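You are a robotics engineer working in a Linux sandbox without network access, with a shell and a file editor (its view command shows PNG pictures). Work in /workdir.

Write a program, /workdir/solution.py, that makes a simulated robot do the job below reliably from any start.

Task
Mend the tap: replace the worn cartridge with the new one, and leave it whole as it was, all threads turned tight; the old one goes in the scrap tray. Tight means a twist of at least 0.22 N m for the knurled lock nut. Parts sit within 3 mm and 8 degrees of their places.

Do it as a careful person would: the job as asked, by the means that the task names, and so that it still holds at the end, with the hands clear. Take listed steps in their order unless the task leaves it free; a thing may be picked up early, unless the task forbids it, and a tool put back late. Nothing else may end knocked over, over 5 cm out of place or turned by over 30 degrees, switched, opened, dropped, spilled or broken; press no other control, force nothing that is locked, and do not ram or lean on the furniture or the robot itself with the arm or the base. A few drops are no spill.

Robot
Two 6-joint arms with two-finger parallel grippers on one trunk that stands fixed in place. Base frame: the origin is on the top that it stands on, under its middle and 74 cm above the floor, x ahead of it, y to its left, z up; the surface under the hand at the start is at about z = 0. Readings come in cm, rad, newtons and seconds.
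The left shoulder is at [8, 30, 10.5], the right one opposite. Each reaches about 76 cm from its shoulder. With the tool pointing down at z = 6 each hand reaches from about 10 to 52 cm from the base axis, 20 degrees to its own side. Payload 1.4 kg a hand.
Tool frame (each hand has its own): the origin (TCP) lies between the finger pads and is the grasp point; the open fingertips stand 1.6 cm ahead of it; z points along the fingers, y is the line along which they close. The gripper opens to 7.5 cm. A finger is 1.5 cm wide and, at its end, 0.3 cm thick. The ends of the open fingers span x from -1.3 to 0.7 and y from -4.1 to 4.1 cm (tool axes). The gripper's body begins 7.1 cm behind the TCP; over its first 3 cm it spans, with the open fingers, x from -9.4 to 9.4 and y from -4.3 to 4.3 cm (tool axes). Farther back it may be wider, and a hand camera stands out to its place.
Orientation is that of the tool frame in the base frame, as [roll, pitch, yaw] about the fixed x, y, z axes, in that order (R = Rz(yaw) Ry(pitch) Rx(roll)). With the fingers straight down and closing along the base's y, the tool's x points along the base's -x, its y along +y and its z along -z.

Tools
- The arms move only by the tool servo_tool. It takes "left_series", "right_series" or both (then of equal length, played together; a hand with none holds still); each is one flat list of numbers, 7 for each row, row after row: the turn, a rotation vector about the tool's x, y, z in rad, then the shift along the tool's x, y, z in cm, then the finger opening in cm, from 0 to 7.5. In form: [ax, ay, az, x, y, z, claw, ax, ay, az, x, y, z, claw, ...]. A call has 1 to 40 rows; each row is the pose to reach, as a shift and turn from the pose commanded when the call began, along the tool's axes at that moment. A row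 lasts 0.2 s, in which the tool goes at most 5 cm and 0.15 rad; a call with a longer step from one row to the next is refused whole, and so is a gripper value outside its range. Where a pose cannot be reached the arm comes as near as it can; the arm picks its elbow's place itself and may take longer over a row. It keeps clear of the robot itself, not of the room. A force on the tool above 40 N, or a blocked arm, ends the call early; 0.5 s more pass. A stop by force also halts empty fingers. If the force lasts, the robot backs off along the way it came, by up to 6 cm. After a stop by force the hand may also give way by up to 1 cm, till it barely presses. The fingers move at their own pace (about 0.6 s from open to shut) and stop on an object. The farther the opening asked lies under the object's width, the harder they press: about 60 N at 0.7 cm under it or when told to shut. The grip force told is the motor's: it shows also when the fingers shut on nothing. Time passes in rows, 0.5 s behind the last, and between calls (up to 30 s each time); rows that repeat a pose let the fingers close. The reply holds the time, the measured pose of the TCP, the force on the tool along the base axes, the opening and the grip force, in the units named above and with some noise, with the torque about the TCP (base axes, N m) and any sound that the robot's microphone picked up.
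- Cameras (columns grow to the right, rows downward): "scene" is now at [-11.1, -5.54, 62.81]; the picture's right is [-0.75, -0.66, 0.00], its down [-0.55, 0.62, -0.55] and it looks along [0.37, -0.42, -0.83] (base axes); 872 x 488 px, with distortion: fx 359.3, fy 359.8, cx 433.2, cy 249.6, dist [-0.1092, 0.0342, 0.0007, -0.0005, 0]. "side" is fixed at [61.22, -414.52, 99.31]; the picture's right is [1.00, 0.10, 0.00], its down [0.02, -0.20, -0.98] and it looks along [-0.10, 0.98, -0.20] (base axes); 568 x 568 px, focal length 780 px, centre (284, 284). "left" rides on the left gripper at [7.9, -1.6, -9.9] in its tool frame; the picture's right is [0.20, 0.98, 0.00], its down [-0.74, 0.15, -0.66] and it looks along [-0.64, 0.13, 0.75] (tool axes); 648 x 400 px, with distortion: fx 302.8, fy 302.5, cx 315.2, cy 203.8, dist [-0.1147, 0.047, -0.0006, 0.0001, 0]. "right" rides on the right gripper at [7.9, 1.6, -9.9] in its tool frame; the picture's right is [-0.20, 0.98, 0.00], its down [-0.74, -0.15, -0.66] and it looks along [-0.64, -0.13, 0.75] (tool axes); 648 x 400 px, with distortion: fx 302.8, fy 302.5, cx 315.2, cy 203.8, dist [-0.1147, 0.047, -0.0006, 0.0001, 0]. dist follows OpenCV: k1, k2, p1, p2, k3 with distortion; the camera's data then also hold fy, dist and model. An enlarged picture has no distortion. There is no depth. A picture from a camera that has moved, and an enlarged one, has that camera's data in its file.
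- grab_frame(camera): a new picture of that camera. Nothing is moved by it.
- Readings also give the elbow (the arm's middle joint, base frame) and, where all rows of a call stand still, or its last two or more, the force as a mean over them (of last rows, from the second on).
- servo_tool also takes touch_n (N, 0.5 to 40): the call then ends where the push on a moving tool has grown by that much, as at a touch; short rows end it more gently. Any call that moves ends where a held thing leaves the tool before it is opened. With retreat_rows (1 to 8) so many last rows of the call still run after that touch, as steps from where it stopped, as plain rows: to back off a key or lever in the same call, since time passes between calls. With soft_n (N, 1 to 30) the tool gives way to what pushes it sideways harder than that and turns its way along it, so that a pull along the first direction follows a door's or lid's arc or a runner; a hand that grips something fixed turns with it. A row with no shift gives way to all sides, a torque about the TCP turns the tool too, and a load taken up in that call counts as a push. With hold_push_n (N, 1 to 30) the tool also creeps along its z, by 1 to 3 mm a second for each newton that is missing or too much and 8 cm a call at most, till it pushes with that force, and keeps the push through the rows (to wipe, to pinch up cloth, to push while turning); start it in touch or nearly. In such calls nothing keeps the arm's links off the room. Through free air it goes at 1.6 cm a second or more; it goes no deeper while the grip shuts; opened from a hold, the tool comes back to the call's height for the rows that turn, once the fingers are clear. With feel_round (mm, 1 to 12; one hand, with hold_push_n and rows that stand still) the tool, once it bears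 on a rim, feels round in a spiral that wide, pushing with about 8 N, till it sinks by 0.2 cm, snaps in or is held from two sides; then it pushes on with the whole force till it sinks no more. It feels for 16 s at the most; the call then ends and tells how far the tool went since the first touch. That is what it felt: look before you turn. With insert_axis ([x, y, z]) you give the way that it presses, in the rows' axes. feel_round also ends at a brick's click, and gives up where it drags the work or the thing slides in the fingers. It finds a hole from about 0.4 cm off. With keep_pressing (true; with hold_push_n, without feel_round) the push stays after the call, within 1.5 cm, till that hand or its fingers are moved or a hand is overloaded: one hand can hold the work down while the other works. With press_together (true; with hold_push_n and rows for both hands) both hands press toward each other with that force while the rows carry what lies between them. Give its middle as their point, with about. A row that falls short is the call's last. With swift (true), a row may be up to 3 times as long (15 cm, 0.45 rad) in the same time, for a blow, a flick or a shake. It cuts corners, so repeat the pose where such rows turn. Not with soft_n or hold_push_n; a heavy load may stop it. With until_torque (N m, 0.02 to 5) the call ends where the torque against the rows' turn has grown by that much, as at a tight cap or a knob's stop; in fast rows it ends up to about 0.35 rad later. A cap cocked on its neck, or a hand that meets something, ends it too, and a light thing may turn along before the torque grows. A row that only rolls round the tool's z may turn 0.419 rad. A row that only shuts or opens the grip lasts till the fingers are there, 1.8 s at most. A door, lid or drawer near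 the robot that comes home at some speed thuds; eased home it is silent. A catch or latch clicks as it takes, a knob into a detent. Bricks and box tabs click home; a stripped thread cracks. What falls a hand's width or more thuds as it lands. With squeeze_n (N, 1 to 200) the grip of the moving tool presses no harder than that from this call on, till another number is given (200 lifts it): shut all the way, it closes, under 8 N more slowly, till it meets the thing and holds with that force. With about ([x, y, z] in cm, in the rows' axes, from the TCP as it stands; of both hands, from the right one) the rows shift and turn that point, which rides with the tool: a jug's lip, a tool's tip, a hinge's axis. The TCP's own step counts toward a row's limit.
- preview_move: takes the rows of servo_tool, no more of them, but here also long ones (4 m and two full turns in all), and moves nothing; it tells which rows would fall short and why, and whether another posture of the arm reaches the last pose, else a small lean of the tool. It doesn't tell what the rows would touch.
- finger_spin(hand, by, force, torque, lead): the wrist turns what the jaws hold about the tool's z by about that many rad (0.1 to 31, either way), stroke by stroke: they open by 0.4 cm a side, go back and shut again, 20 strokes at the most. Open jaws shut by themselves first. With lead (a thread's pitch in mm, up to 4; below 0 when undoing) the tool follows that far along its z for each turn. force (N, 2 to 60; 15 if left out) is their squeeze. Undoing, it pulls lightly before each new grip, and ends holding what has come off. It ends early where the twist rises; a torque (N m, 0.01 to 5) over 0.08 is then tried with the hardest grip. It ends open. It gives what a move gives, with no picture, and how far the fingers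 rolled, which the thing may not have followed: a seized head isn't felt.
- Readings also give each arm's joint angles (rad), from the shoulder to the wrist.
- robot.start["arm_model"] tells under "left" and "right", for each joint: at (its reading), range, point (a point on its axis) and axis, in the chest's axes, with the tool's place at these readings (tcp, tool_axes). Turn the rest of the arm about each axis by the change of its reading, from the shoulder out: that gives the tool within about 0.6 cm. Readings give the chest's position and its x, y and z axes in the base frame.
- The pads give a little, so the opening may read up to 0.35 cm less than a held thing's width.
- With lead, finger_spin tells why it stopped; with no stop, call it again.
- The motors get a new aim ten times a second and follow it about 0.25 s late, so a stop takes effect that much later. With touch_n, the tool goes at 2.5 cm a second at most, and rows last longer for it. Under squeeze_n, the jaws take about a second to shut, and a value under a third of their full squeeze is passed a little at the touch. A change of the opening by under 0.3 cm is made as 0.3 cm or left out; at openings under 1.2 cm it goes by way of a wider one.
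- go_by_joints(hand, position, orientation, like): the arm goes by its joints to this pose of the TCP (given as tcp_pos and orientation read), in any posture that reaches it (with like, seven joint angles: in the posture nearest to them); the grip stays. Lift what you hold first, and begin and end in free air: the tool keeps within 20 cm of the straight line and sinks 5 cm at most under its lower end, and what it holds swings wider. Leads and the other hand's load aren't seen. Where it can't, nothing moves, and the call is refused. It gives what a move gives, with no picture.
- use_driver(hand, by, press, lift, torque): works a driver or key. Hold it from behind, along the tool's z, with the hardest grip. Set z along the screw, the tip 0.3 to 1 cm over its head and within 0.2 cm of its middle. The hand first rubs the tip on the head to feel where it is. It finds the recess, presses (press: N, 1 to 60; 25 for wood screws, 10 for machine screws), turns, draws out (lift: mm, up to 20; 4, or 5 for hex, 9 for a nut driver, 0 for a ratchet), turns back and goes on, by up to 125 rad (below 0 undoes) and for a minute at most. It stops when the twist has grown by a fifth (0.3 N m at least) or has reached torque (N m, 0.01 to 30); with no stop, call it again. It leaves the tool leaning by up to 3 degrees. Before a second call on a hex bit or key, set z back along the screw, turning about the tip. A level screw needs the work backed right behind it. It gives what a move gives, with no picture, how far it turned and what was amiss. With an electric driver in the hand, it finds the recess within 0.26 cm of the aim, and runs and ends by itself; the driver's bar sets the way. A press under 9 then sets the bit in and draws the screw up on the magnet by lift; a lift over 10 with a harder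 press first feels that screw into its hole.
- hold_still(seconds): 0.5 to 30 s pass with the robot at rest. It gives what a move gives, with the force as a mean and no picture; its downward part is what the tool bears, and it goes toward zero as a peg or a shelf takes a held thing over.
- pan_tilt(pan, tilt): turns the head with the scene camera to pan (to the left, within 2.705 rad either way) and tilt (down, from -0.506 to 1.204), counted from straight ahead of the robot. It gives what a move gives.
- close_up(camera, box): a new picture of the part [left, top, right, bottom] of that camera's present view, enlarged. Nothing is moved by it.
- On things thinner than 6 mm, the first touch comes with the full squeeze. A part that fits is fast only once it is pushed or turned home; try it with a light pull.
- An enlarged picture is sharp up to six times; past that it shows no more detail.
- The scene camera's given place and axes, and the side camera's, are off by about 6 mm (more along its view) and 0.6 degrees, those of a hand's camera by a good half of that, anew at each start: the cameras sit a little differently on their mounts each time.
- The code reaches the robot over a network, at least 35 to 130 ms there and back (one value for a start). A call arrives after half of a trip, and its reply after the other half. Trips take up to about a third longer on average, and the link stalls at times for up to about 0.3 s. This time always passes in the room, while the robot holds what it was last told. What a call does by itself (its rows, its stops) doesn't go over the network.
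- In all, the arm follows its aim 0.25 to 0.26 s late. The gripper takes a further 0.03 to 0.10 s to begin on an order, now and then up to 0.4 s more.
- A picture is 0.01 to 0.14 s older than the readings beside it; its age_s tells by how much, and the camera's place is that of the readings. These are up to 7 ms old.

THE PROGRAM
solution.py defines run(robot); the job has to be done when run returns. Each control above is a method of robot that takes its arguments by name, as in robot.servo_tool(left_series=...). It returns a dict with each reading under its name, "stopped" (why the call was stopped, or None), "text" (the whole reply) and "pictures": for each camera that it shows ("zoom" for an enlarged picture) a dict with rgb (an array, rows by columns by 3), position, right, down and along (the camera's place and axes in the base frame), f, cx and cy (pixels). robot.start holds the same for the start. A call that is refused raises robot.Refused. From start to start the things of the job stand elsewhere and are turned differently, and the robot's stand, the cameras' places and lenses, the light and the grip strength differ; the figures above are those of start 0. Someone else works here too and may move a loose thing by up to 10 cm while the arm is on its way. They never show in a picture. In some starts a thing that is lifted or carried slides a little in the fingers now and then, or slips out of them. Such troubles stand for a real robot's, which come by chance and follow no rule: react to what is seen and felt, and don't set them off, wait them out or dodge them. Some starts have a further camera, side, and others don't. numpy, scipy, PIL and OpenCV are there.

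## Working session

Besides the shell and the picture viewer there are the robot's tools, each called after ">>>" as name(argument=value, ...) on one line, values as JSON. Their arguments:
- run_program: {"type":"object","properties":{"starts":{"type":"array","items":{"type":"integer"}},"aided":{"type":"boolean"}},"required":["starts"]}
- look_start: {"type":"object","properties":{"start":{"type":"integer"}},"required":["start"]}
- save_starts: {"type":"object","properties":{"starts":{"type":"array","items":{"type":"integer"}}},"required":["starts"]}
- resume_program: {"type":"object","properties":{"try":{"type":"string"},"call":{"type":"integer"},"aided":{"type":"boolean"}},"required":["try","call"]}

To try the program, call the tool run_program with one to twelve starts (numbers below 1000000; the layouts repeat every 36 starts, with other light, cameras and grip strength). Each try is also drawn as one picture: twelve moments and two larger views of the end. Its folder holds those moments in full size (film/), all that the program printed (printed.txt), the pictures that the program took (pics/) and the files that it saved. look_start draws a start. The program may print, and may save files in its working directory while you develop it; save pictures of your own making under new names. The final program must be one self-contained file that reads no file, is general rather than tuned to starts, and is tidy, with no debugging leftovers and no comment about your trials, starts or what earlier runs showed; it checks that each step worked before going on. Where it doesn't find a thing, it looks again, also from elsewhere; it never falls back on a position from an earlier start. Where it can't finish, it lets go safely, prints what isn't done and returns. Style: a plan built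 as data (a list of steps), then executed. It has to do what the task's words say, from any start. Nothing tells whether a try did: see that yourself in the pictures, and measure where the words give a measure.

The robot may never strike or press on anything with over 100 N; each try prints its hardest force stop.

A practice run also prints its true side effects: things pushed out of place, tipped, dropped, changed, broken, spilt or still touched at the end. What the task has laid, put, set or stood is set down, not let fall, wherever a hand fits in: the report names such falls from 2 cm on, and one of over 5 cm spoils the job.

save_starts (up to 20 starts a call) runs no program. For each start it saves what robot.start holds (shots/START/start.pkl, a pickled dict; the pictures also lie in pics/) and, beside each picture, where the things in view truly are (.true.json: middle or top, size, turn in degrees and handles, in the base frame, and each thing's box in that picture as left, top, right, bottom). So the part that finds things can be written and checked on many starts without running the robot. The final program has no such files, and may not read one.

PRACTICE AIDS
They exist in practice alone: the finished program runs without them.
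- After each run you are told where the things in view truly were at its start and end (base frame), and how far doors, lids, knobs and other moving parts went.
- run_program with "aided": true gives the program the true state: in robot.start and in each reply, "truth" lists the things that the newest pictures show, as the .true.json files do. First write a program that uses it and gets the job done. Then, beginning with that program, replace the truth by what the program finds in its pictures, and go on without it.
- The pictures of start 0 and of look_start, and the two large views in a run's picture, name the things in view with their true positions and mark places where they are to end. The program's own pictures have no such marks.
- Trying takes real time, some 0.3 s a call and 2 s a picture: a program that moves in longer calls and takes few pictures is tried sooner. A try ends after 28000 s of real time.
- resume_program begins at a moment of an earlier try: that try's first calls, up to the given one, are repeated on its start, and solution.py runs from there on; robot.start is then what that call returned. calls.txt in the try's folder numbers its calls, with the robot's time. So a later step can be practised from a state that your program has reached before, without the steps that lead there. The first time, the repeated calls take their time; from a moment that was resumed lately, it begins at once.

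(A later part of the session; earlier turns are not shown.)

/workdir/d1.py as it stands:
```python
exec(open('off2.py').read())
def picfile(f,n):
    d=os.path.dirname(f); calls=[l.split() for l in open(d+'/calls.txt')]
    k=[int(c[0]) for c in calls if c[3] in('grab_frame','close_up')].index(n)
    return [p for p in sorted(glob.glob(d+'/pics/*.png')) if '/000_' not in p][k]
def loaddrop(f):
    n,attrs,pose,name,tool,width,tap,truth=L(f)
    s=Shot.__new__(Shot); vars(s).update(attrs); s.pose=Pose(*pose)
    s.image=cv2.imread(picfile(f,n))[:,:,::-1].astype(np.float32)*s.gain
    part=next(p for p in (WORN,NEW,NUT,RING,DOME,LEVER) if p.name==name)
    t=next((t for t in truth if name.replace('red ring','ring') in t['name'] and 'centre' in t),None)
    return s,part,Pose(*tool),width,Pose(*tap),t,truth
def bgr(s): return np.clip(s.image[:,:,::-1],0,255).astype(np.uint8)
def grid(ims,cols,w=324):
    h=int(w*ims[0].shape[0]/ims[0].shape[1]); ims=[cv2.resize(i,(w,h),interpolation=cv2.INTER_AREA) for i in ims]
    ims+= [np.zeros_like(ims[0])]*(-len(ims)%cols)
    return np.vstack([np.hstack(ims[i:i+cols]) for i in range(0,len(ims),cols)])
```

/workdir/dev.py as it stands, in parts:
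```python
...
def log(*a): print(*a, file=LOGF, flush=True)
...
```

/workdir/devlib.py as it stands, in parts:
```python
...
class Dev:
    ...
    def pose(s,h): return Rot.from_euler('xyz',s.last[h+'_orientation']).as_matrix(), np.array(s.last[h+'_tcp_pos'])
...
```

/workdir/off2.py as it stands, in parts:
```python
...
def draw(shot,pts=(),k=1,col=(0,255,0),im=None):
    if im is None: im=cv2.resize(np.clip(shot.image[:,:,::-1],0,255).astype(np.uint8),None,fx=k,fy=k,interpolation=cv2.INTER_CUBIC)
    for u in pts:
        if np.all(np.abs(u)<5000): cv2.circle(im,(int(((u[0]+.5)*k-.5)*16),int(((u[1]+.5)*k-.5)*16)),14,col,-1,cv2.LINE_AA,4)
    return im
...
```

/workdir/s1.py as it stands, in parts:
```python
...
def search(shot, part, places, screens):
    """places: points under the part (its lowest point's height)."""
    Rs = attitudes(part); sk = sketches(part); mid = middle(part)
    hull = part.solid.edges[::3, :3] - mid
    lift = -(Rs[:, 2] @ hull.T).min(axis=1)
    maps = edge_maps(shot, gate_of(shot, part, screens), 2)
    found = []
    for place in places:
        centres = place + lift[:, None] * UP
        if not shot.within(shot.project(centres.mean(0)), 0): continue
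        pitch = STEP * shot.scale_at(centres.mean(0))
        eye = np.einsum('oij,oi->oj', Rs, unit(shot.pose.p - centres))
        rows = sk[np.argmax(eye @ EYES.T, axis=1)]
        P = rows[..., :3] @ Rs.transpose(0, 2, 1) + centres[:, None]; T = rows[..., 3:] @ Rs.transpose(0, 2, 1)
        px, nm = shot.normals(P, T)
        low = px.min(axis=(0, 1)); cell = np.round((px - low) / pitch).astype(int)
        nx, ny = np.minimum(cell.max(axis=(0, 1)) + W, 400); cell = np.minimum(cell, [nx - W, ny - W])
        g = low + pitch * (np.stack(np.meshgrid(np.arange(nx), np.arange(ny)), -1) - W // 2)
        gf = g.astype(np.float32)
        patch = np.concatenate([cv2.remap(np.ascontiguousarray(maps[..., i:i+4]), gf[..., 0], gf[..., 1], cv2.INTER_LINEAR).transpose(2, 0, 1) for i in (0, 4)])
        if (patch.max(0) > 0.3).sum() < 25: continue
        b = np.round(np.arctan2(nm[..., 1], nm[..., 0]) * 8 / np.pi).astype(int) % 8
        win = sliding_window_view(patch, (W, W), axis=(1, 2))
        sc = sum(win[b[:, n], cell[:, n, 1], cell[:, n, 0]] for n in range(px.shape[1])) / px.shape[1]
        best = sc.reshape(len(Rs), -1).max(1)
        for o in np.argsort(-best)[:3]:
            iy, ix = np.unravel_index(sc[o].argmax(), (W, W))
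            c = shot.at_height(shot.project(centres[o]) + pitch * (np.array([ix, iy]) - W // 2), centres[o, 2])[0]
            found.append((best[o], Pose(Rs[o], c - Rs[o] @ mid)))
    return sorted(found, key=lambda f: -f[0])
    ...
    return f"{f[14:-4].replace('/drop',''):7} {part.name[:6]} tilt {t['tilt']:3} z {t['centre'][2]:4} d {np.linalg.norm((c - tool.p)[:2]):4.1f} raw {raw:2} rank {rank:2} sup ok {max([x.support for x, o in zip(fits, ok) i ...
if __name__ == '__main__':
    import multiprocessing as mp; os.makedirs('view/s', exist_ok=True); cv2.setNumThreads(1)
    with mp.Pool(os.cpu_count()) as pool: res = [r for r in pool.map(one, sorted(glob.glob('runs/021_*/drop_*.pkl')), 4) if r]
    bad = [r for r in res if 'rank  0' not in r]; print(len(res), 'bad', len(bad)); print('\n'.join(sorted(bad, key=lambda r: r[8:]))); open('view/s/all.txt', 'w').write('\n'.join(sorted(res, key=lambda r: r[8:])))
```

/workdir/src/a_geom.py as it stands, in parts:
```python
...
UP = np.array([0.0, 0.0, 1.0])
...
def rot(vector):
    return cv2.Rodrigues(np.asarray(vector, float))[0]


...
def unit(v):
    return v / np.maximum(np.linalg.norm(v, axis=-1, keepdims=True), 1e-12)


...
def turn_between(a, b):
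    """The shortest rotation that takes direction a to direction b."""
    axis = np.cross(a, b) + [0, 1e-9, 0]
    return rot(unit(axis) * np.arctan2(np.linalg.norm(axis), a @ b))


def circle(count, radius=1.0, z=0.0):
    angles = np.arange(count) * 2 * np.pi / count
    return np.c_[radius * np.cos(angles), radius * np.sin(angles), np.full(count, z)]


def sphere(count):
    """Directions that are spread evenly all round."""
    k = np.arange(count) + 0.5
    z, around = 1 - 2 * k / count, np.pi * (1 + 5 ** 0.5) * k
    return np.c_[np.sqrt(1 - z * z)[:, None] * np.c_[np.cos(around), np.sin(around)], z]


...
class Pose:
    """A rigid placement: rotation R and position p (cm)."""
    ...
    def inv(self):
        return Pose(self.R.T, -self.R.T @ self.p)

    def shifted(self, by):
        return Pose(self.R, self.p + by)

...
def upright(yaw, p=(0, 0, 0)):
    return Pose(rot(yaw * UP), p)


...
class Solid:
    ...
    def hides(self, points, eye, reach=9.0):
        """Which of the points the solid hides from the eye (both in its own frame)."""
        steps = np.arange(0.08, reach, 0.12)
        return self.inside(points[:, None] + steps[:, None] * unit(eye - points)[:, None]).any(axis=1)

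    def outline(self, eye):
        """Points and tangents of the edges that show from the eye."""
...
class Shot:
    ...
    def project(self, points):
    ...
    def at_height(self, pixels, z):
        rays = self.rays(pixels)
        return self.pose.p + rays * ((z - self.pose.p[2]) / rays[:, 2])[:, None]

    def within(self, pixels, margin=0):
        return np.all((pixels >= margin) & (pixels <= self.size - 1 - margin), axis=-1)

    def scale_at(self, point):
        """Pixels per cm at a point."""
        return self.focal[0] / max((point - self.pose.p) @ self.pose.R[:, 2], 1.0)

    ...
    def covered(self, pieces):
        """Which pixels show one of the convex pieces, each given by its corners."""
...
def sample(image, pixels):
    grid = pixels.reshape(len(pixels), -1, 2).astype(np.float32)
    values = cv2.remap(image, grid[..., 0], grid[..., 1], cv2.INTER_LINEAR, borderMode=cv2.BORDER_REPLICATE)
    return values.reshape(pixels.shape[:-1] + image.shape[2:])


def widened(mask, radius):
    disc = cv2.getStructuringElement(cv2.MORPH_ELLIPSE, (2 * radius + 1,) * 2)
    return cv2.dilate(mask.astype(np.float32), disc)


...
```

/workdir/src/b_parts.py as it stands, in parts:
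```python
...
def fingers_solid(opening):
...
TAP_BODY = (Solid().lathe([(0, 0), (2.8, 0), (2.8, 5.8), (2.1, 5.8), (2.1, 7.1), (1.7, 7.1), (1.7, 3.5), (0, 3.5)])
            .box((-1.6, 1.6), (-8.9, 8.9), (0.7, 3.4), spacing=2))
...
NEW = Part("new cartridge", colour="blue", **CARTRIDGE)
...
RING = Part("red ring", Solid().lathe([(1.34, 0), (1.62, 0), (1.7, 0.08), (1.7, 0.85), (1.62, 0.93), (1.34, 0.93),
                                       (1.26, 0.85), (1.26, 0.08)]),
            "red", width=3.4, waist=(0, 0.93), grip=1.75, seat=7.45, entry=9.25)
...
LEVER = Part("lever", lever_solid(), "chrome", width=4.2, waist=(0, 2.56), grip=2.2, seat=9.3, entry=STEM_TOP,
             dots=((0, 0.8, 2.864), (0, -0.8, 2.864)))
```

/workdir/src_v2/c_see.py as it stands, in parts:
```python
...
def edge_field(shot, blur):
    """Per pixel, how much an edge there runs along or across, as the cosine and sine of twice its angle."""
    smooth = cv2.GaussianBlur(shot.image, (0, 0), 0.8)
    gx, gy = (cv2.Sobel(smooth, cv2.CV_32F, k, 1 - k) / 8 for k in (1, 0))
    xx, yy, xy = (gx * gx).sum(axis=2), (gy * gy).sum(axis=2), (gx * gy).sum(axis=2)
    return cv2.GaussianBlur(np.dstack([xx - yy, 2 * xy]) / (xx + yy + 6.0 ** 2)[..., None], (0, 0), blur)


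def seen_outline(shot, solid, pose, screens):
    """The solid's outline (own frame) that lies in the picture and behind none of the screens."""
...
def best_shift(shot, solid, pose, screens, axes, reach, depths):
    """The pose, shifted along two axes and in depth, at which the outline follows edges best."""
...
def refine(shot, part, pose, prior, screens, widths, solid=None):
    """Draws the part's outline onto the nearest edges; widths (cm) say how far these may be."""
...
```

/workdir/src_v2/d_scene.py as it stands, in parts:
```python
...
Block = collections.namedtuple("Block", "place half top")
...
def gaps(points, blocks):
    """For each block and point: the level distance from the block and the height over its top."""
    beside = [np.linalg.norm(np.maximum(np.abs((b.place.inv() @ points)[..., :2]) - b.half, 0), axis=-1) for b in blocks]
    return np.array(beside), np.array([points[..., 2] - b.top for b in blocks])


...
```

```bash
cd /workdir; cat > s2.py <<'E'
exec(open('d1.py').read())
import time
EYES = sphere(200)

def coloured(image, name):
    r, g, b = np.moveaxis(image + 1, -1, 0)
    if name == "bench":
        return (np.abs(np.log(b / r) - 0.42) < 0.2) & (np.abs(np.log(g / r) - 0.26) < 0.12) & (g > 42) & (g < 190)
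    if name == "red":
        return (r - g) / (r + g + 30) > 0.33
    yellowness = (r - b) / (r + b + 30)
    if name == "blue":
        return (yellowness < -0.4) & (b > 1.4 * g)
    if name == "chrome":
        return (yellowness > -0.3) & (yellowness < 0.15) & ~coloured(image, "bench")
    if name == "tan":
        return (yellowness > 0.05) & (yellowness < 0.3) & (g > 0.78 * r)
    return (g > 0.55 * r) & (g < 0.95 * r) & (yellowness > (0.39 if name == "brass" else 0.15))

def rests(part):
    if part is LEVER: return unit(np.array([(0, 0, 1), (-0.13, 1, 0), (-0.13, -1, 0), (-0.09, 0, -1)]))
    return np.vstack([UP, circle(40), -UP])

@functools.cache
def sketches(part):
    rows = []
    for eye in EYES:
        points, tangents = part.solid.outline(part.middle + 20 * eye)
        kept = np.random.default_rng(0).permutation(np.unique(np.round(points / 0.3), axis=0, return_index=True)[1])
        rows.append(np.c_[points - part.middle, tangents][np.resize(kept, 56)])
    return np.array(rows)

@functools.cache
def attitudes(part):
    if part is LEVER:
        tips = [np.eye(3)] + [rot(axis) for axis in circle(6, 0.25)]
        rows = [(rot(yaw * UP) @ tip @ turn_between(up, UP), tip is tips[0])
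                for up in rests(part) for tip in tips for yaw in np.radians(np.arange(0, 360, 6))]
    else:
        rows = [(turn_between(UP, axis), resting) for resting, axes in ((True, rests(part)), (False, sphere(400 if part.keyed else 250)))
                for axis in axes if part is not RING or axis[2] >= 0]
    return [np.array(column) for column in zip(*rows)]

def edge_maps(shot, gate):
    field = edge_field(shot, 0.5) * gate[..., None]
    maps = [np.maximum(field @ np.float32(way[:2]), 0) ** 2 for way in circle(8)]
    maps = np.array([cv2.GaussianBlur(widened(m, 2), (0, 0), 1.2) for m in maps])
    return maps - 0.6 * maps.mean(axis=0)

def likely_poses(shot, part, places, screens):
    turns, resting = attitudes(part)
    heights = -(turns[:, 2] @ (part.corners - part.middle).T).min(axis=1)
    colour = coloured(shot.image, part.colour) | ((shot.image.min(axis=2) > 120) & (part is NEW))
    free = widened(shot.covered([pose @ piece for pose, solid in screens[:1] for piece in solid.pieces]), 3) == 0
    maps = edge_maps(shot, widened(colour & free, 3) * free)
    off_colour = distance_transform_edt(~(colour & free))
    span, found = 15, []
    for place in places:
        centres = place + heights[:, None] * UP
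        spot, scale = shot.project(centres.mean(axis=0)), shot.scale_at(centres.mean(axis=0))
        if not shot.within(spot) or off_colour[int(spot[1]), int(spot[0])] > 2 * scale:
            continue
        eyes = np.einsum("oij,oi->oj", turns, unit(shot.pose.p - centres))
        rows = sketches(part)[np.argmax(eyes @ EYES.T, axis=1)]
        pixels, normals = shot.normals(rows[..., :3] @ turns.transpose(0, 2, 1) + centres[:, None],
                                       rows[..., 3:] @ turns.transpose(0, 2, 1))
        pitch = 0.22 * scale
        cells = np.clip(np.round((pixels - spot) / pitch).astype(int), -40, 40) + 40
        steps = pitch * np.arange(-40 - span // 2, 41 + span // 2)
        grid = spot + np.stack(np.meshgrid(steps, steps), -1)
        windows = sliding_window_view(np.array([sample(m, grid) for m in maps]) * shot.within(grid), (span, span), axis=(1, 2))
        ways = np.round(np.arctan2(normals[..., 1], normals[..., 0]) * 8 / np.pi).astype(int) % 8
        scores = sum(windows[way, cell[:, 1], cell[:, 0]] for way, cell in zip(ways.T, cells.transpose(1, 0, 2)))
        best = scores.max(axis=(1, 2)) * np.where(resting, 1, PRIOR) / 56
        for i in np.argsort(-best)[:6]:
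            shift = np.array(np.unravel_index(scores[i].argmax(), (span, span)))[::-1] - span // 2
            centre = shot.at_height(shot.project(centres[i]) + pitch * shift, centres[i, 2])[0]
            found.append((best[i], Pose(turns[i], centre - turns[i] @ part.middle)))
    return sorted(found, key=lambda f: -f[0])
PRIOR = 0.85
def colour_share(shot, part, pose, screens, colour=None):
    points = pose @ part.filling
    shown = shot.within(shot.project(points))
    for place, screen in screens: shown &= ~screen.hides(place.inv() @ points, place.inv() @ shot.pose.p)
    return (coloured(sample(shot.image, shot.project(points)), colour or part.colour) & shown).sum() / max(shown.sum(), 1), shown.mean()
def tap_blocks(tap): return [Block(tap, (4.6, 12.4), 1.0), Block(tap, (2.0, 9.2), 3.8), Block(tap, (2.8, 2.8), 9.2), Block(tap @ upright(0, (-4, 0, 0)), (3.0, 1.3), 4.5)]
def places_near(around, reach, blocks):
    g = np.arange(-reach, reach + .1, 2.5); P = np.array([around + (x, y, 0) for x in g for y in g if np.hypot(x, y) <= reach])
    beside, above = gaps(P, blocks); top = np.where(beside < 2.0, -above, 0).max(0)
    return [p + z * UP for p, t in zip(P, top) for z in np.arange(0, t + .1, 1.8)]
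def alike(part, a, b):
    return np.linalg.norm(a @ part.middle - b @ part.middle) < 1.0 and np.linalg.norm((a.R - b.R)[:, 0 if part is LEVER else 2:]) < 0.45
def one(f):
    s, part, tool, w, tap, t, truth = loaddrop(f)
    if t is None: return None
    ttap = np.array([23.5, -10 if abs(tap.p[1] + 10) < 4 else -20, 0]); c = np.array(t['centre']) + tap.p - ttap
    if not s.within(s.project(c), 15): return None
    screens = [(tool, fingers_solid(w)), (tap, TAP_BODY)] + [(tap.shifted(3.6 * UP), NEW.solid)] * (not part.keyed)
    t0 = time.process_time(); found = likely_poses(s, part, places_near(tool.p * [1, 1, 0], 13, tap_blocks(tap)), screens); t1 = time.process_time()
    groups = []
    for sc, p in found:
        g = next((g for g in groups if np.linalg.norm(s.project(p @ part.middle) - s.project(g[0] @ part.middle)) < 2.5 * s.scale_at(p.p)), None)
        if g is None:
            if len(groups) < 6 and colour_share(s, part, p, screens)[0] > 0.2: groups.append([p])
        elif len(g) < 8 and not any(alike(part, p, q) for q in g): g.append(p)
    def good(p):
        tl = np.degrees(p.tilt); tt = t['tilt']
        if part is RING: tl, tt = min(tl, 180 - tl), min(tt, 180 - tt)
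        return np.linalg.norm(p @ part.middle - c) < 1.5 and abs(tl - tt) < 13
    gi = next((i for i, g in enumerate(groups) if np.linalg.norm(s.project(g[0] @ part.middle) - s.project(c)) < 2.5 * s.scale_at(c)), -1)
    zs = [z for z in glob.glob(os.path.dirname(f) + '/dropz_*.pkl') if 0 <= int(z[-7:-4]) - int(f[-7:-4]) <= 1]
    name = f[14:-4].replace('/drop', ''); out = f"{name:7} {part.name[:6]} tilt {t['tilt']:3} z {t['centre'][2]:4} d {np.linalg.norm((c - tool.p)[:2]):4.1f} t {t1 - t0:.1f} group {gi:2}/{len(groups)}"
    if gi < 0: 
        im = bgr(s); cv2.circle(im, tuple(s.project(c).astype(int)), 4, (0, 0, 255), -1); cv2.putText(im, name, (5, 30), 0, 1, (0, 255, 255), 2); cv2.imwrite(f'view/s/{name}.jpg', im)
        return out + ' MISS'
    z = loaddrop(zs[0])[0] if zs else s
    fits = []
    for p in groups[gi]:
        fit = refine(s, part, p, (p, np.eye(3), [0.2] * 3 + [1, 1, 1]), screens, (0.3, 0.18))
        fits.append(refine(z, part, fit.pose, (fit.pose, np.eye(3), [0.2] * 3 + [1, 1, 1]), screens, (0.2, 0.12, 0.07, 0.04, 0.03)))
    ok = [good(x.pose) for x in fits]; best = int(np.argmax([x.support for x in fits]))
    im = draw(z, z.project(fits[best].pose @ seen_outline(z, part.solid, fits[best].pose, screens)[0])); cv2.putText(im, name + f' {fits[best].support:.2f}', (5, 30), 0, 1, (0, 255, 255), 2); cv2.imwrite(f'view/s/{name}.jpg', im)
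    sh = colour_share(z, part, fits[best].pose, screens)
    return out + f" {'Z' if zs else 'w'} ok {max([x.support for x, o in zip(fits, ok) if o], default=0):.2f} bad {max([x.support for x, o in zip(fits, ok) if not o], default=0):.2f} tilt {np.degrees(fits[best].pose.tilt):.0f} col {sh[0]:.2f} shown {sh[1]:.2f} {'GOOD' if ok[best] else 'WRONG'}"
if __name__ == '__main__':
    import multiprocessing as mp; os.makedirs('view/s', exist_ok=True); cv2.setNumThreads(1)
    with mp.Pool(os.cpu_count()) as pool: res = [r for r in pool.map(one, sorted(glob.glob('runs/021_*/drop_*.pkl')), 4) if r]
    res.sort(key=lambda r: r[8:]); open('view/s/all.txt', 'w').write('\n'.join(res))
    print(len(res), collections.Counter(r.split()[-1] + (' Z' if ' Z ' in r else '') for r in res), collections.Counter(r.split('group')[1].split('/')[0] for r in res))
    print('\n'.join(r for r in res if 'GOOD' not in r or 'group  0' not in r))
E
time python3 s2.py
```

```text
139 Counter({'GOOD': 117, 'WRONG': 20, 'MISS': 2}) Counter({'  0': 119, '  1': 9, '  2': 7, '  3': 2, ' -1': 2})
1_053   dome tilt   0 z  1.7 d  0.5 t 0.2 group  1/6 w ok 0.71 bad 0.50 tilt 1 col 0.33 shown 1.00 GOOD
0_046   dome tilt   0 z  1.7 d 14.8 t 0.4 group  3/6 w ok 0.00 bad 0.40 tilt 85 col 0.26 shown 1.00 WRONG
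16_046  dome tilt   0 z  1.7 d 28.3 t 0.7 group -1/6 MISS
9_041   dome tilt   0 z  7.6 d  1.1 t 0.8 group  2/6 w ok 0.66 bad 0.81 tilt 88 col 1.00 shown 0.04 WRONG
9_045   dome tilt   0 z  7.6 d  1.5 t 0.8 group  2/6 w ok 0.76 bad 0.66 tilt 0 col 0.61 shown 0.93 GOOD
10_053  dome tilt   0 z  7.6 d  3.1 t 1.0 group  2/6 w ok 0.73 bad 0.68 tilt 2 col 0.65 shown 0.87 GOOD
4_053   dome tilt  36 z  9.5 d  1.4 t 0.8 group  2/6 w ok 0.87 bad 0.60 tilt 36 col 0.60 shown 1.00 GOOD
4_049   dome tilt  36 z  9.5 d  2.0 t 0.8 group  1/6 w ok 0.90 bad 0.65 tilt 36 col 0.61 shown 1.00 GOOD
4_046   dome tilt  36 z  9.5 d  8.3 t 0.7 group  2/6 w ok 0.92 bad 0.58 tilt 36 col 0.59 shown 1.00 GOOD
14_046  dome tilt  90 z  2.8 d 54.4 t 0.8 group -1/6 MISS
8_053   dome tilt 163 z  2.1 d  0.9 t 0.4 group  1/6 w ok 0.72 bad 0.60 tilt 167 col 0.45 shown 1.00 GOOD
8_049   dome tilt 163 z  2.1 d  2.1 t 0.3 group  1/6 w ok 0.78 bad 0.55 tilt 166 col 0.47 shown 1.00 GOOD
8_046   dome tilt 163 z  2.1 d  6.5 t 0.3 group  1/6 w ok 0.59 bad 0.59 tilt 167 col 0.44 shown 1.00 GOOD
9_025   lever tilt  84 z  5.8 d  3.6 t 1.5 group  0/6 w ok 0.00 bad 0.50 tilt 6 col 0.75 shown 1.00 WRONG
10_028  lever tilt  90 z  1.7 d  0.7 t 3.2 group  3/6 w ok 0.78 bad 0.62 tilt 89 col 0.51 shown 0.99 GOOD
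10_032  lever tilt  90 z  1.7 d  1.9 t 2.1 group  1/6 w ok 0.53 bad 0.48 tilt 80 col 0.66 shown 1.00 GOOD
7_025   lever tilt  90 z  1.7 d  6.7 t 6.9 group  2/6 w ok 0.77 bad 0.89 tilt 98 col 0.53 shown 0.20 WRONG
10_025  lever tilt  90 z  1.7 d 11.9 t 4.0 group  1/6 w ok 0.55 bad 0.54 tilt 79 col 0.60 shown 1.00 GOOD
5_032   lever tilt 175 z  1.4 d  3.3 t 2.7 group  2/6 w ok 0.89 bad 0.71 tilt 175 col 0.93 shown 0.69 GOOD
0_133   lock n tilt 169 z  1.2 d  0.4 t 0.4 group  0/4 w ok 0.66 bad 0.70 tilt 43 col 0.85 shown 1.00 WRONG
0_130   lock n tilt 169 z  1.2 d  1.9 t 0.7 group  0/6 w ok 0.56 bad 0.72 tilt 11 col 0.50 shown 1.00 WRONG
3_117   lock n tilt 180 z  0.8 d  4.9 t 0.4 group  0/5 w ok 0.75 bad 0.78 tilt 22 col 0.61 shown 0.69 WRONG
14_109  lock n tilt 180 z  0.8 d 17.8 t 0.2 group  0/2 w ok 0.00 bad 0.44 tilt 66 col 0.28 shown 1.00 WRONG
3_067   red ri tilt   0 z  0.5 d  0.8 t 0.1 group  0/1 w ok 0.85 bad 0.85 tilt 26 col 0.96 shown 1.00 WRONG
16_066  red ri tilt   0 z  0.5 d  1.0 t 0.1 group  0/1 w ok 0.91 bad 0.96 tilt 24 col 0.97 shown 1.00 WRONG
14_066  red ri tilt   0 z  4.0 d  1.1 t 0.2 group  0/1 w ok 0.86 bad 0.97 tilt 30 col 0.76 shown 0.19 WRONG
8_067   red ri tilt   0 z  4.0 d  4.2 t 0.1 group  0/1 w ok 0.94 bad 0.98 tilt 4 col 0.00 shown 0.27 WRONG
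5_074   red ri tilt  30 z  9.1 d  1.9 t 0.3 group  0/2 w ok 0.73 bad 0.83 tilt 4 col 0.97 shown 0.14 WRONG
5_067   red ri tilt  30 z  9.1 d  7.6 t 0.3 group  0/4 w ok 0.00 bad 0.67 tilt 59 col 0.85 shown 0.57 WRONG
0_066   red ri tilt 180 z  0.5 d  1.0 t 0.1 group  0/2 w ok 0.88 bad 0.93 tilt 26 col 0.98 shown 1.00 WRONG
1_074   red ri tilt 180 z  0.5 d  1.7 t 0.1 group  0/2 w ok 0.87 bad 0.92 tilt 24 col 0.97 shown 1.00 WRONG
0_059   red ri tilt 180 z  0.5 d  5.7 t 0.2 group  0/4 w ok 0.91 bad 0.95 tilt 21 col 0.98 shown 1.00 WRONG
8_141   worn c tilt  32 z  9.8 d  0.6 t 1.1 group  0/6 w ok 0.00 bad 0.69 tilt 154 col 0.74 shown 0.65 WRONG
8_145   worn c tilt  32 z  9.8 d  1.4 t 1.1 group  0/6 w ok 0.00 bad 0.81 tilt 143 col 0.96 shown 0.41 WRONG
8_138   worn c tilt  32 z  9.8 d  7.4 t 0.9 group  1/6 w ok 0.89 bad 0.82 tilt 32 col 0.98 shown 0.97 GOOD
11_145  worn c tilt  49 z  9.4 d  1.9 t 1.2 group  0/6 w ok 0.60 bad 0.74 tilt 160 col 0.97 shown 0.47 WRONG
11_138  worn c tilt  49 z  9.4 d  6.9 t 1.2 group  1/6 w ok 0.83 bad 0.81 tilt 49 col 0.93 shown 0.97 GOOD
real	2m10.986s
user	4m17.862s
sys	0m1.384s
```

```bash
cd /workdir; ls runs/021_start0/drop*.pkl | head -12 | xargs -n1 basename | tr '\n' ' '; python3 - <<'E'
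s=open('s2.py').read()
s=s.replace("0 <= int(z[-7:-4]) - int(f[-7:-4]) <= 1","0 <= int(z[-7:-4]) - int(f[-7:-4]) <= 2")
s=s.replace("    ok = [good(x.pose) for x in fits]; best","    fits = [x._replace(support=x.support * min(1, 0.3 + colour_share(z, part, x.pose, screens)[1])) for x in fits]\n    ok = [good(x.pose) for x in fits]; best")
s=s.replace("if 'GOOD' not in r or 'group  0' not in r","if 'GOOD' not in r or float(r.split(' ok ')[1][:4]) < max(0.62, 0.06 + float(r.split(' bad ')[1][:4]))")
open('s2.py','w').write(s)
E
time python3 s2.py
```

```text
drop_025.pkl drop_028.pkl drop_032.pkl drop_046.pkl drop_059.pkl drop_062.pkl drop_066.pkl drop_130.pkl drop_133.pkl drop_137.pkl drop_151.pkl drop_170.pkl 139 Counter({'GOOD Z': 87, 'GOOD': 37, 'WRONG': 8, 'WRONG Z': 5, 'MISS': 2}) Counter({'  0': 119, '  1': 9, '  2': 7, '  3': 2, ' -1': 2})
0_046   dome tilt   0 z  1.7 d 14.8 t 0.4 group  3/6 w ok 0.00 bad 0.40 tilt 85 col 0.26 shown 1.00 WRONG
16_046  dome tilt   0 z  1.7 d 28.3 t 0.7 group -1/6 MISS
14_046  dome tilt  90 z  2.8 d 54.4 t 0.9 group -1/6 MISS
8_053   dome tilt 163 z  2.1 d  0.9 t 0.5 group  1/6 Z ok 0.58 bad 0.52 tilt 168 col 0.43 shown 1.00 GOOD
8_049   dome tilt 163 z  2.1 d  2.1 t 0.3 group  1/6 Z ok 0.60 bad 0.56 tilt 166 col 0.51 shown 1.00 GOOD
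8_046   dome tilt 163 z  2.1 d  6.5 t 0.3 group  1/6 w ok 0.59 bad 0.59 tilt 167 col 0.44 shown 1.00 GOOD
3_032   lever tilt   0 z  1.9 d  0.4 t 3.5 group  0/6 Z ok 0.65 bad 0.63 tilt 1 col 0.90 shown 1.00 GOOD
9_025   lever tilt  84 z  5.8 d  3.6 t 1.4 group  0/6 w ok 0.00 bad 0.50 tilt 6 col 0.75 shown 1.00 WRONG
10_032  lever tilt  90 z  1.7 d  1.9 t 1.9 group  1/6 Z ok 0.58 bad 0.47 tilt 80 col 0.66 shown 1.00 GOOD
10_025  lever tilt  90 z  1.7 d 11.9 t 4.3 group  1/6 w ok 0.55 bad 0.54 tilt 79 col 0.60 shown 1.00 GOOD
11_117  lock n tilt   0 z  0.8 d  8.9 t 0.1 group  0/1 w ok 0.61 bad 0.54 tilt 2 col 0.58 shown 1.00 GOOD
0_133   lock n tilt 169 z  1.2 d  0.4 t 0.5 group  0/4 Z ok 0.62 bad 0.70 tilt 34 col 0.89 shown 1.00 WRONG
0_130   lock n tilt 169 z  1.2 d  1.9 t 0.7 group  0/6 w ok 0.56 bad 0.72 tilt 11 col 0.50 shown 1.00 WRONG
3_120   lock n tilt 180 z  0.8 d  1.1 t 0.4 group  0/5 Z ok 0.75 bad 0.72 tilt 174 col 0.66 shown 1.00 GOOD
8_124   lock n tilt 180 z  0.8 d  2.4 t 0.1 group  0/1 Z ok 0.79 bad 0.76 tilt 173 col 0.64 shown 1.00 GOOD
3_117   lock n tilt 180 z  0.8 d  4.9 t 0.4 group  0/5 w ok 0.75 bad 0.77 tilt 22 col 0.61 shown 0.69 WRONG
14_109  lock n tilt 180 z  0.8 d 17.8 t 0.4 group  0/2 w ok 0.00 bad 0.44 tilt 66 col 0.28 shown 1.00 WRONG
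7_172   new ca tilt   0 z  3.8 d  2.1 t 0.5 group  0/4 Z ok 0.59 bad 0.36 tilt 0 col 0.34 shown 1.00 GOOD
14_148  new ca tilt   0 z  3.8 d  8.4 t 0.5 group  0/3 w ok 0.53 bad 0.53 tilt 1 col 0.40 shown 0.99 GOOD
3_067   red ri tilt   0 z  0.5 d  0.8 t 0.1 group  0/1 w ok 0.85 bad 0.85 tilt 26 col 0.96 shown 1.00 WRONG
16_066  red ri tilt   0 z  0.5 d  1.0 t 0.1 group  0/1 Z ok 0.83 bad 0.82 tilt 2 col 0.95 shown 1.00 GOOD
11_067  red ri tilt   0 z  0.5 d  4.0 t 0.1 group  0/1 w ok 0.82 bad 0.81 tilt 3 col 0.99 shown 1.00 GOOD
14_059  red ri tilt   0 z  4.0 d  6.4 t 0.2 group  0/2 w ok 0.80 bad 0.79 tilt 1 col 0.92 shown 1.00 GOOD
5_067   red ri tilt  30 z  9.1 d  7.6 t 0.3 group  0/4 w ok 0.00 bad 0.60 tilt 14 col 0.88 shown 0.79 WRONG
1_074   red ri tilt 180 z  0.5 d  1.7 t 0.1 group  0/2 Z ok 0.79 bad 0.79 tilt 24 col 0.95 shown 1.00 WRONG
1_067   red ri tilt 180 z  0.5 d  5.0 t 0.1 group  0/2 w ok 0.83 bad 0.82 tilt 3 col 0.98 shown 1.00 GOOD
0_059   red ri tilt 180 z  0.5 d  5.7 t 0.2 group  0/4 w ok 0.91 bad 0.95 tilt 21 col 0.98 shown 1.00 WRONG
8_141   worn c tilt  32 z  9.8 d  0.6 t 1.0 group  0/6 Z ok 0.00 bad 0.64 tilt 141 col 0.79 shown 0.76 WRONG
8_145   worn c tilt  32 z  9.8 d  1.4 t 1.1 group  0/6 Z ok 0.00 bad 0.80 tilt 150 col 0.90 shown 0.86 WRONG
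11_141  worn c tilt  49 z  9.4 d  1.8 t 1.1 group  0/6 Z ok 0.74 bad 0.70 tilt 49 col 0.98 shown 1.00 GOOD
11_145  worn c tilt  49 z  9.4 d  1.9 t 1.3 group  0/6 Z ok 0.56 bad 0.69 tilt 155 col 0.99 shown 0.86 WRONG
11_138  worn c tilt  49 z  9.4 d  6.9 t 1.2 group  1/6 w ok 0.83 bad 0.81 tilt 49 col 0.93 shown 0.97 GOOD
7_142   worn c tilt  61 z  3.6 d  0.4 t 0.3 group  0/6 Z ok 0.57 bad 0.39 tilt 59 col 0.99 shown 1.00 GOOD
7_139   worn c tilt  61 z  3.6 d  0.8 t 0.3 group  0/6 w ok 0.65 bad 0.60 tilt 59 col 0.88 shown 1.00 GOOD
1_145   worn c tilt  65 z  9.0 d  2.0 t 1.7 group  0/6 Z ok 0.55 bad 0.49 tilt 65 col 0.97 shown 0.98 GOOD
real	2m20.500s
user	4m36.889s
sys	0m1.459s
```

```bash
cd /workdir; cat > /tmp/v.py <<'E'
exec(open('d1.py').read())
cv2.imwrite('view/a.jpg',grid([cv2.imread(f'view/s/{n}.jpg') for n in '10_032 3_032 8_053 3_120 8_124 0_133 8_145 7_142 9_025'.split()],3,620))
E
python3 /tmp/v.py
```

```text
(no output)
```

View /workdir/view/a.jpg

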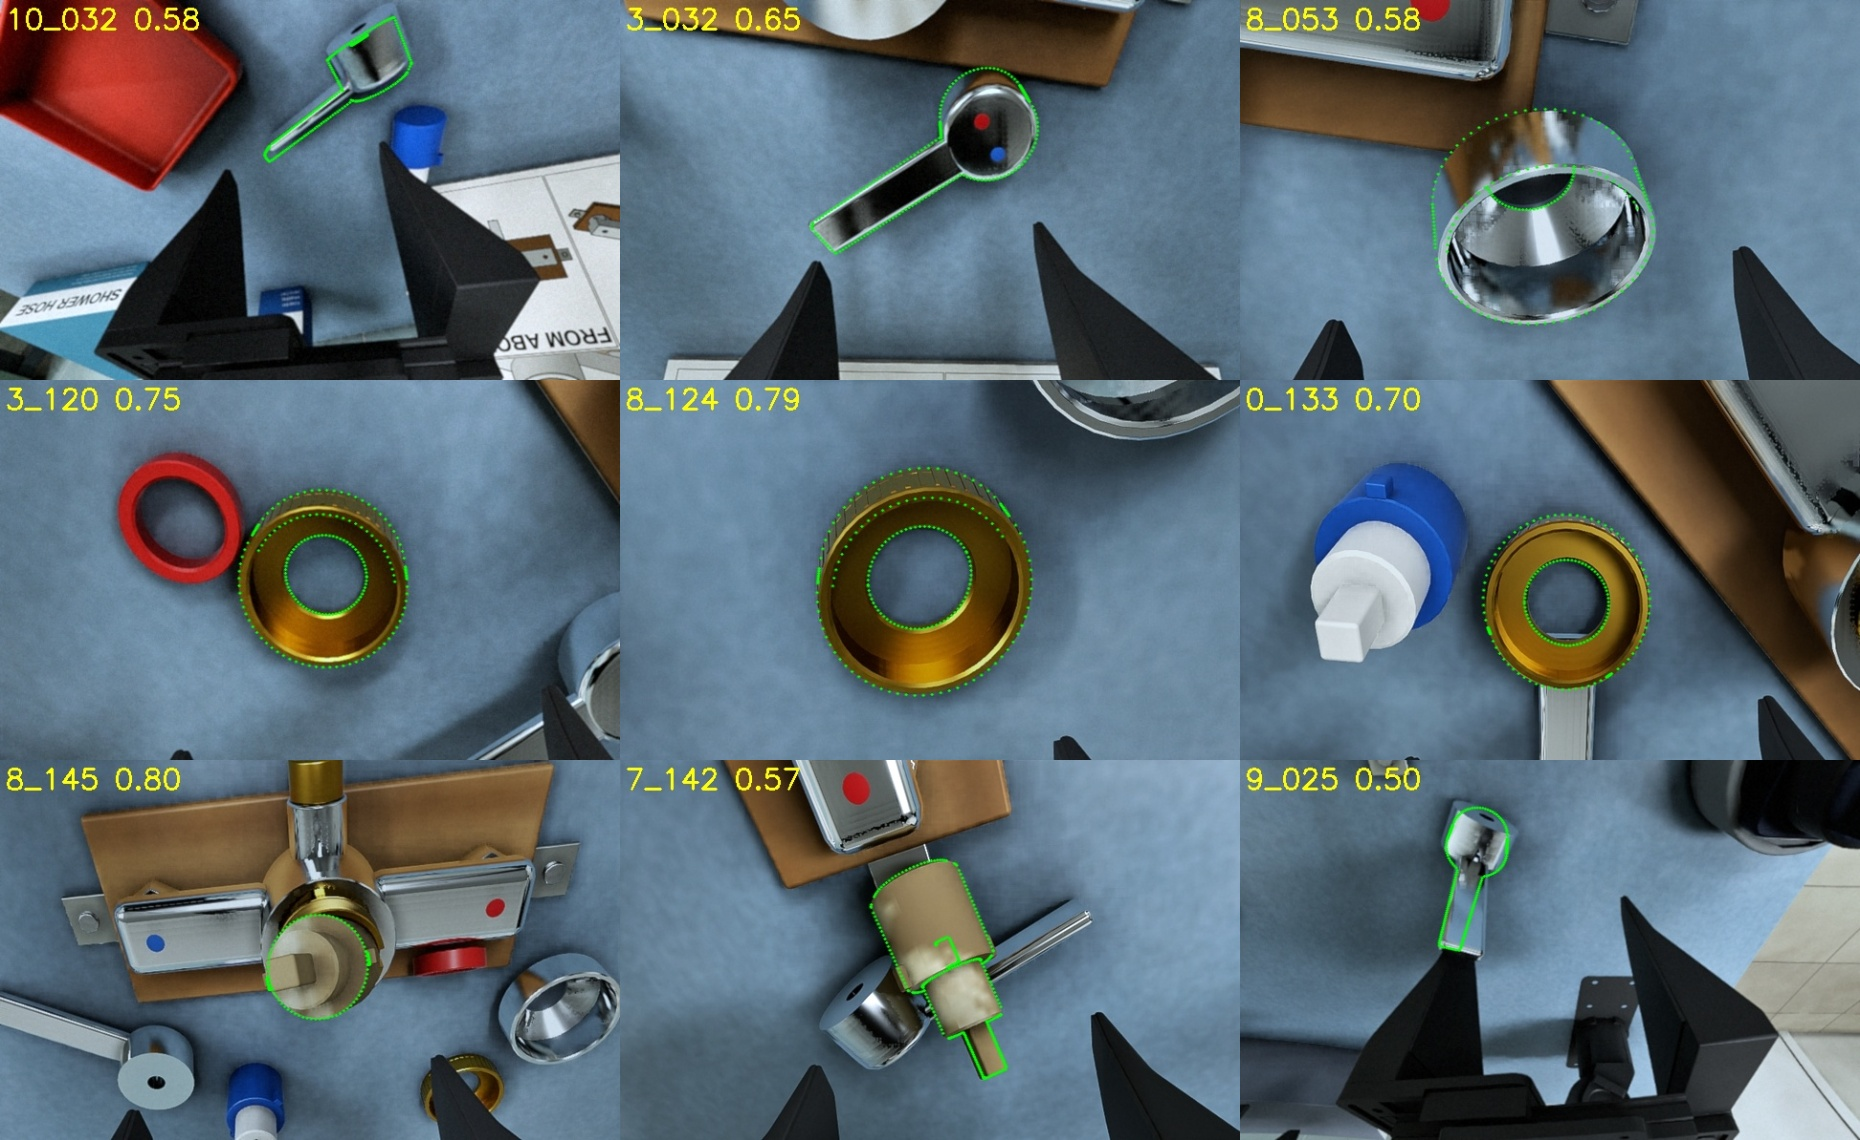

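```bash
cd /workdir; cat > /tmp/v.py <<'E'
exec(open('d1.py').read())
def radial(z,pose,h,rs):
    out=[]
    f=edge_field(z,0.6); a=circle(72)
    for r in rs:
        P=pose@(a*r+h*UP); n=z.normals(P,np.cross(UP,a)@pose.R.T)[1]; d=np.c_[n[:,0]**2-n[:,1]**2,2*n[:,0]*n[:,1]]
        out.append((sample(f,z.project(P))*d).sum(1).mean())
    return np.array(out)
ims=[]
for f in ('3/dropz_122','3/dropz_126','8/dropz_122','8/dropz_126','11/dropz_051','11/dropz_055','5/dropz_055','7/dropz_055'):
    z,part,tool,w,tap,t,truth=loaddrop(f'runs/021_start{f}.pkl'); ttap=np.array([23.5,-10 if abs(tap.p[1]+10)<4 else -20,0]); c=np.array(t['centre'])+tap.p-ttap
    R=np.diag([1,-1,-1.]); g=Pose(R,c-R@part.middle); g=best_shift(z,part.solid,g,[],np.eye(3)[:2],0.9,[0])
    fit=refine(z,part,g,(g,np.eye(3),[1e-4]*3+[1,1,1]),[],(0.2,.1,.05,.03))
    hs=np.arange(-.1,part.height+.1,.05); rs=np.arange(1.1,2.9,.025); M=np.array([radial(z,fit.pose,h,rs) for h in hs])
    im=cv2.resize(np.clip(M*300,0,255).astype(np.uint8),(len(rs)*6,len(hs)*6),interpolation=cv2.INTER_NEAREST); ims.append(cv2.resize(cv2.cvtColor(im,8),(432,420)))
    from scipy.ndimage import maximum_filter
    pk=np.argwhere((M==maximum_filter(M,4))&(M>.35)); print(f,round(fit.support,2),round(fit.pose.p[2],2),[(round(rs[j],2),round(hs[i],2),round(float(M[i,j]),2)) for i,j in pk])
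E
python3 /tmp/v.py | sed 's/np.float64//g'
```

```text
3/dropz_122 0.66 1.4 [((2.22), (-0.1), 0.64), ((2.25), (0.0), 0.64), ((2.4), (0.0), 0.85), ((2.15), (0.1), 0.73), ((2.27), (0.35), 0.69), ((2.65), (0.7), 0.64), ((2.5), (0.75), 0.55), ((2.12), (1.0), 0.46), ((2.5), (1.2), 0.48), ((1.25), (1.25), 0.84), ((2.42), (1.6), 0.47)]
3/dropz_126 0.62 1.36 [((2.2), (-0.1), 0.63), ((2.42), (0.05), 0.83), ((2.15), (0.1), 0.76), ((2.35), (0.5), 0.59), ((2.65), (0.55), 0.55), ((2.5), (0.75), 0.48), ((2.6), (0.75), 0.58), ((1.25), (0.9), 0.71), ((2.17), (1.15), 0.49), ((1.25), (1.2), 0.84), ((2.4), (1.6), 0.39)]
8/dropz_122 0.69 1.63 [((2.2), (-0.05), 0.53), ((2.25), (0.0), 0.55), ((2.4), (0.0), 0.89), ((2.15), (0.1), 0.68), ((2.27), (0.3), 0.67), ((2.32), (0.4), 0.69), ((2.2), (0.65), 0.39), ((1.12), (0.7), 0.48), ((2.75), (0.7), 0.56), ((2.57), (0.75), 0.46), ((2.67), (0.85), 0.56), ((2.07), (0.95), 0.51), ((1.32), (1.05), 0.72), ((2.52), (1.2), 0.4), ((1.25), (1.25), 0.85), ((2.42), (1.5), 0.5)]
8/dropz_126 0.72 1.55 [((2.2), (-0.05), 0.54), ((2.4), (0.0), 0.88), ((2.17), (0.1), 0.67), ((2.45), (0.1), 0.89), ((2.3), (0.4), 0.62), ((2.62), (0.7), 0.49), ((2.52), (0.75), 0.47), ((1.25), (0.9), 0.67), ((2.6), (0.9), 0.53), ((1.3), (1.05), 0.68), ((2.15), (1.05), 0.54), ((1.25), (1.2), 0.84), ((2.5), (1.3), 0.37), ((2.42), (1.6), 0.41)]
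11/dropz_051 0.83 3.44 [((2.6), (-0.05), 0.85), ((2.75), (-0.05), 0.86), ((2.5), (0.0), 0.69), ((2.8), (0.05), 0.86), ((2.77), (0.25), 0.76), ((2.72), (0.4), 0.74), ((2.65), (0.8), 0.45), ((2.22), (1.25), 0.35), ((2.52), (1.3), 0.43), ((2.3), (1.4), 0.44), ((2.85), (1.55), 0.41), ((2.45), (1.7), 0.67), ((2.47), (1.8), 0.67), ((2.8), (1.95), 0.54), ((2.72), (2.35), 0.58), ((1.25), (3.05), 0.83)]
11/dropz_055 0.79 3.42 [((2.6), (-0.05), 0.76), ((2.75), (-0.05), 0.85), ((2.52), (0.1), 0.74), ((2.75), (0.2), 0.8), ((2.67), (0.35), 0.77), ((2.47), (0.45), 0.47), ((2.0), (0.85), 0.35), ((2.07), (1.0), 0.38), ((2.55), (1.0), 0.48), ((2.47), (1.4), 0.47), ((2.42), (1.7), 0.63), ((2.82), (1.7), 0.55), ((2.75), (2.15), 0.52), ((2.72), (2.4), 0.63), ((1.25), (3.1), 0.85)]
5/dropz_055 0.81 3.37 [((2.57), (-0.1), 0.76), ((2.75), (-0.1), 0.84), ((2.52), (0.05), 0.76), ((2.65), (0.25), 0.67), ((2.7), (0.35), 0.67), ((2.55), (0.55), 0.39), ((2.6), (0.65), 0.4), ((2.45), (0.9), 0.44), ((2.45), (1.05), 0.44), ((2.12), (1.25), 0.37), ((2.3), (1.5), 0.47), ((2.8), (1.9), 0.54), ((2.52), (1.95), 0.48), ((2.7), (2.3), 0.59), ((1.25), (3.1), 0.88)]
7/dropz_055 0.68 3.17 [((2.75), (-0.1), 0.85), ((2.57), (-0.05), 0.79), ((2.8), (0.0), 0.86), ((2.52), (0.1), 0.76), ((2.7), (0.2), 0.81), ((2.45), (1.05), 0.4), ((2.4), (1.65), 0.69), ((2.82), (1.75), 0.53), ((2.7), (2.35), 0.7), ((1.25), (3.05), 0.91)]
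```

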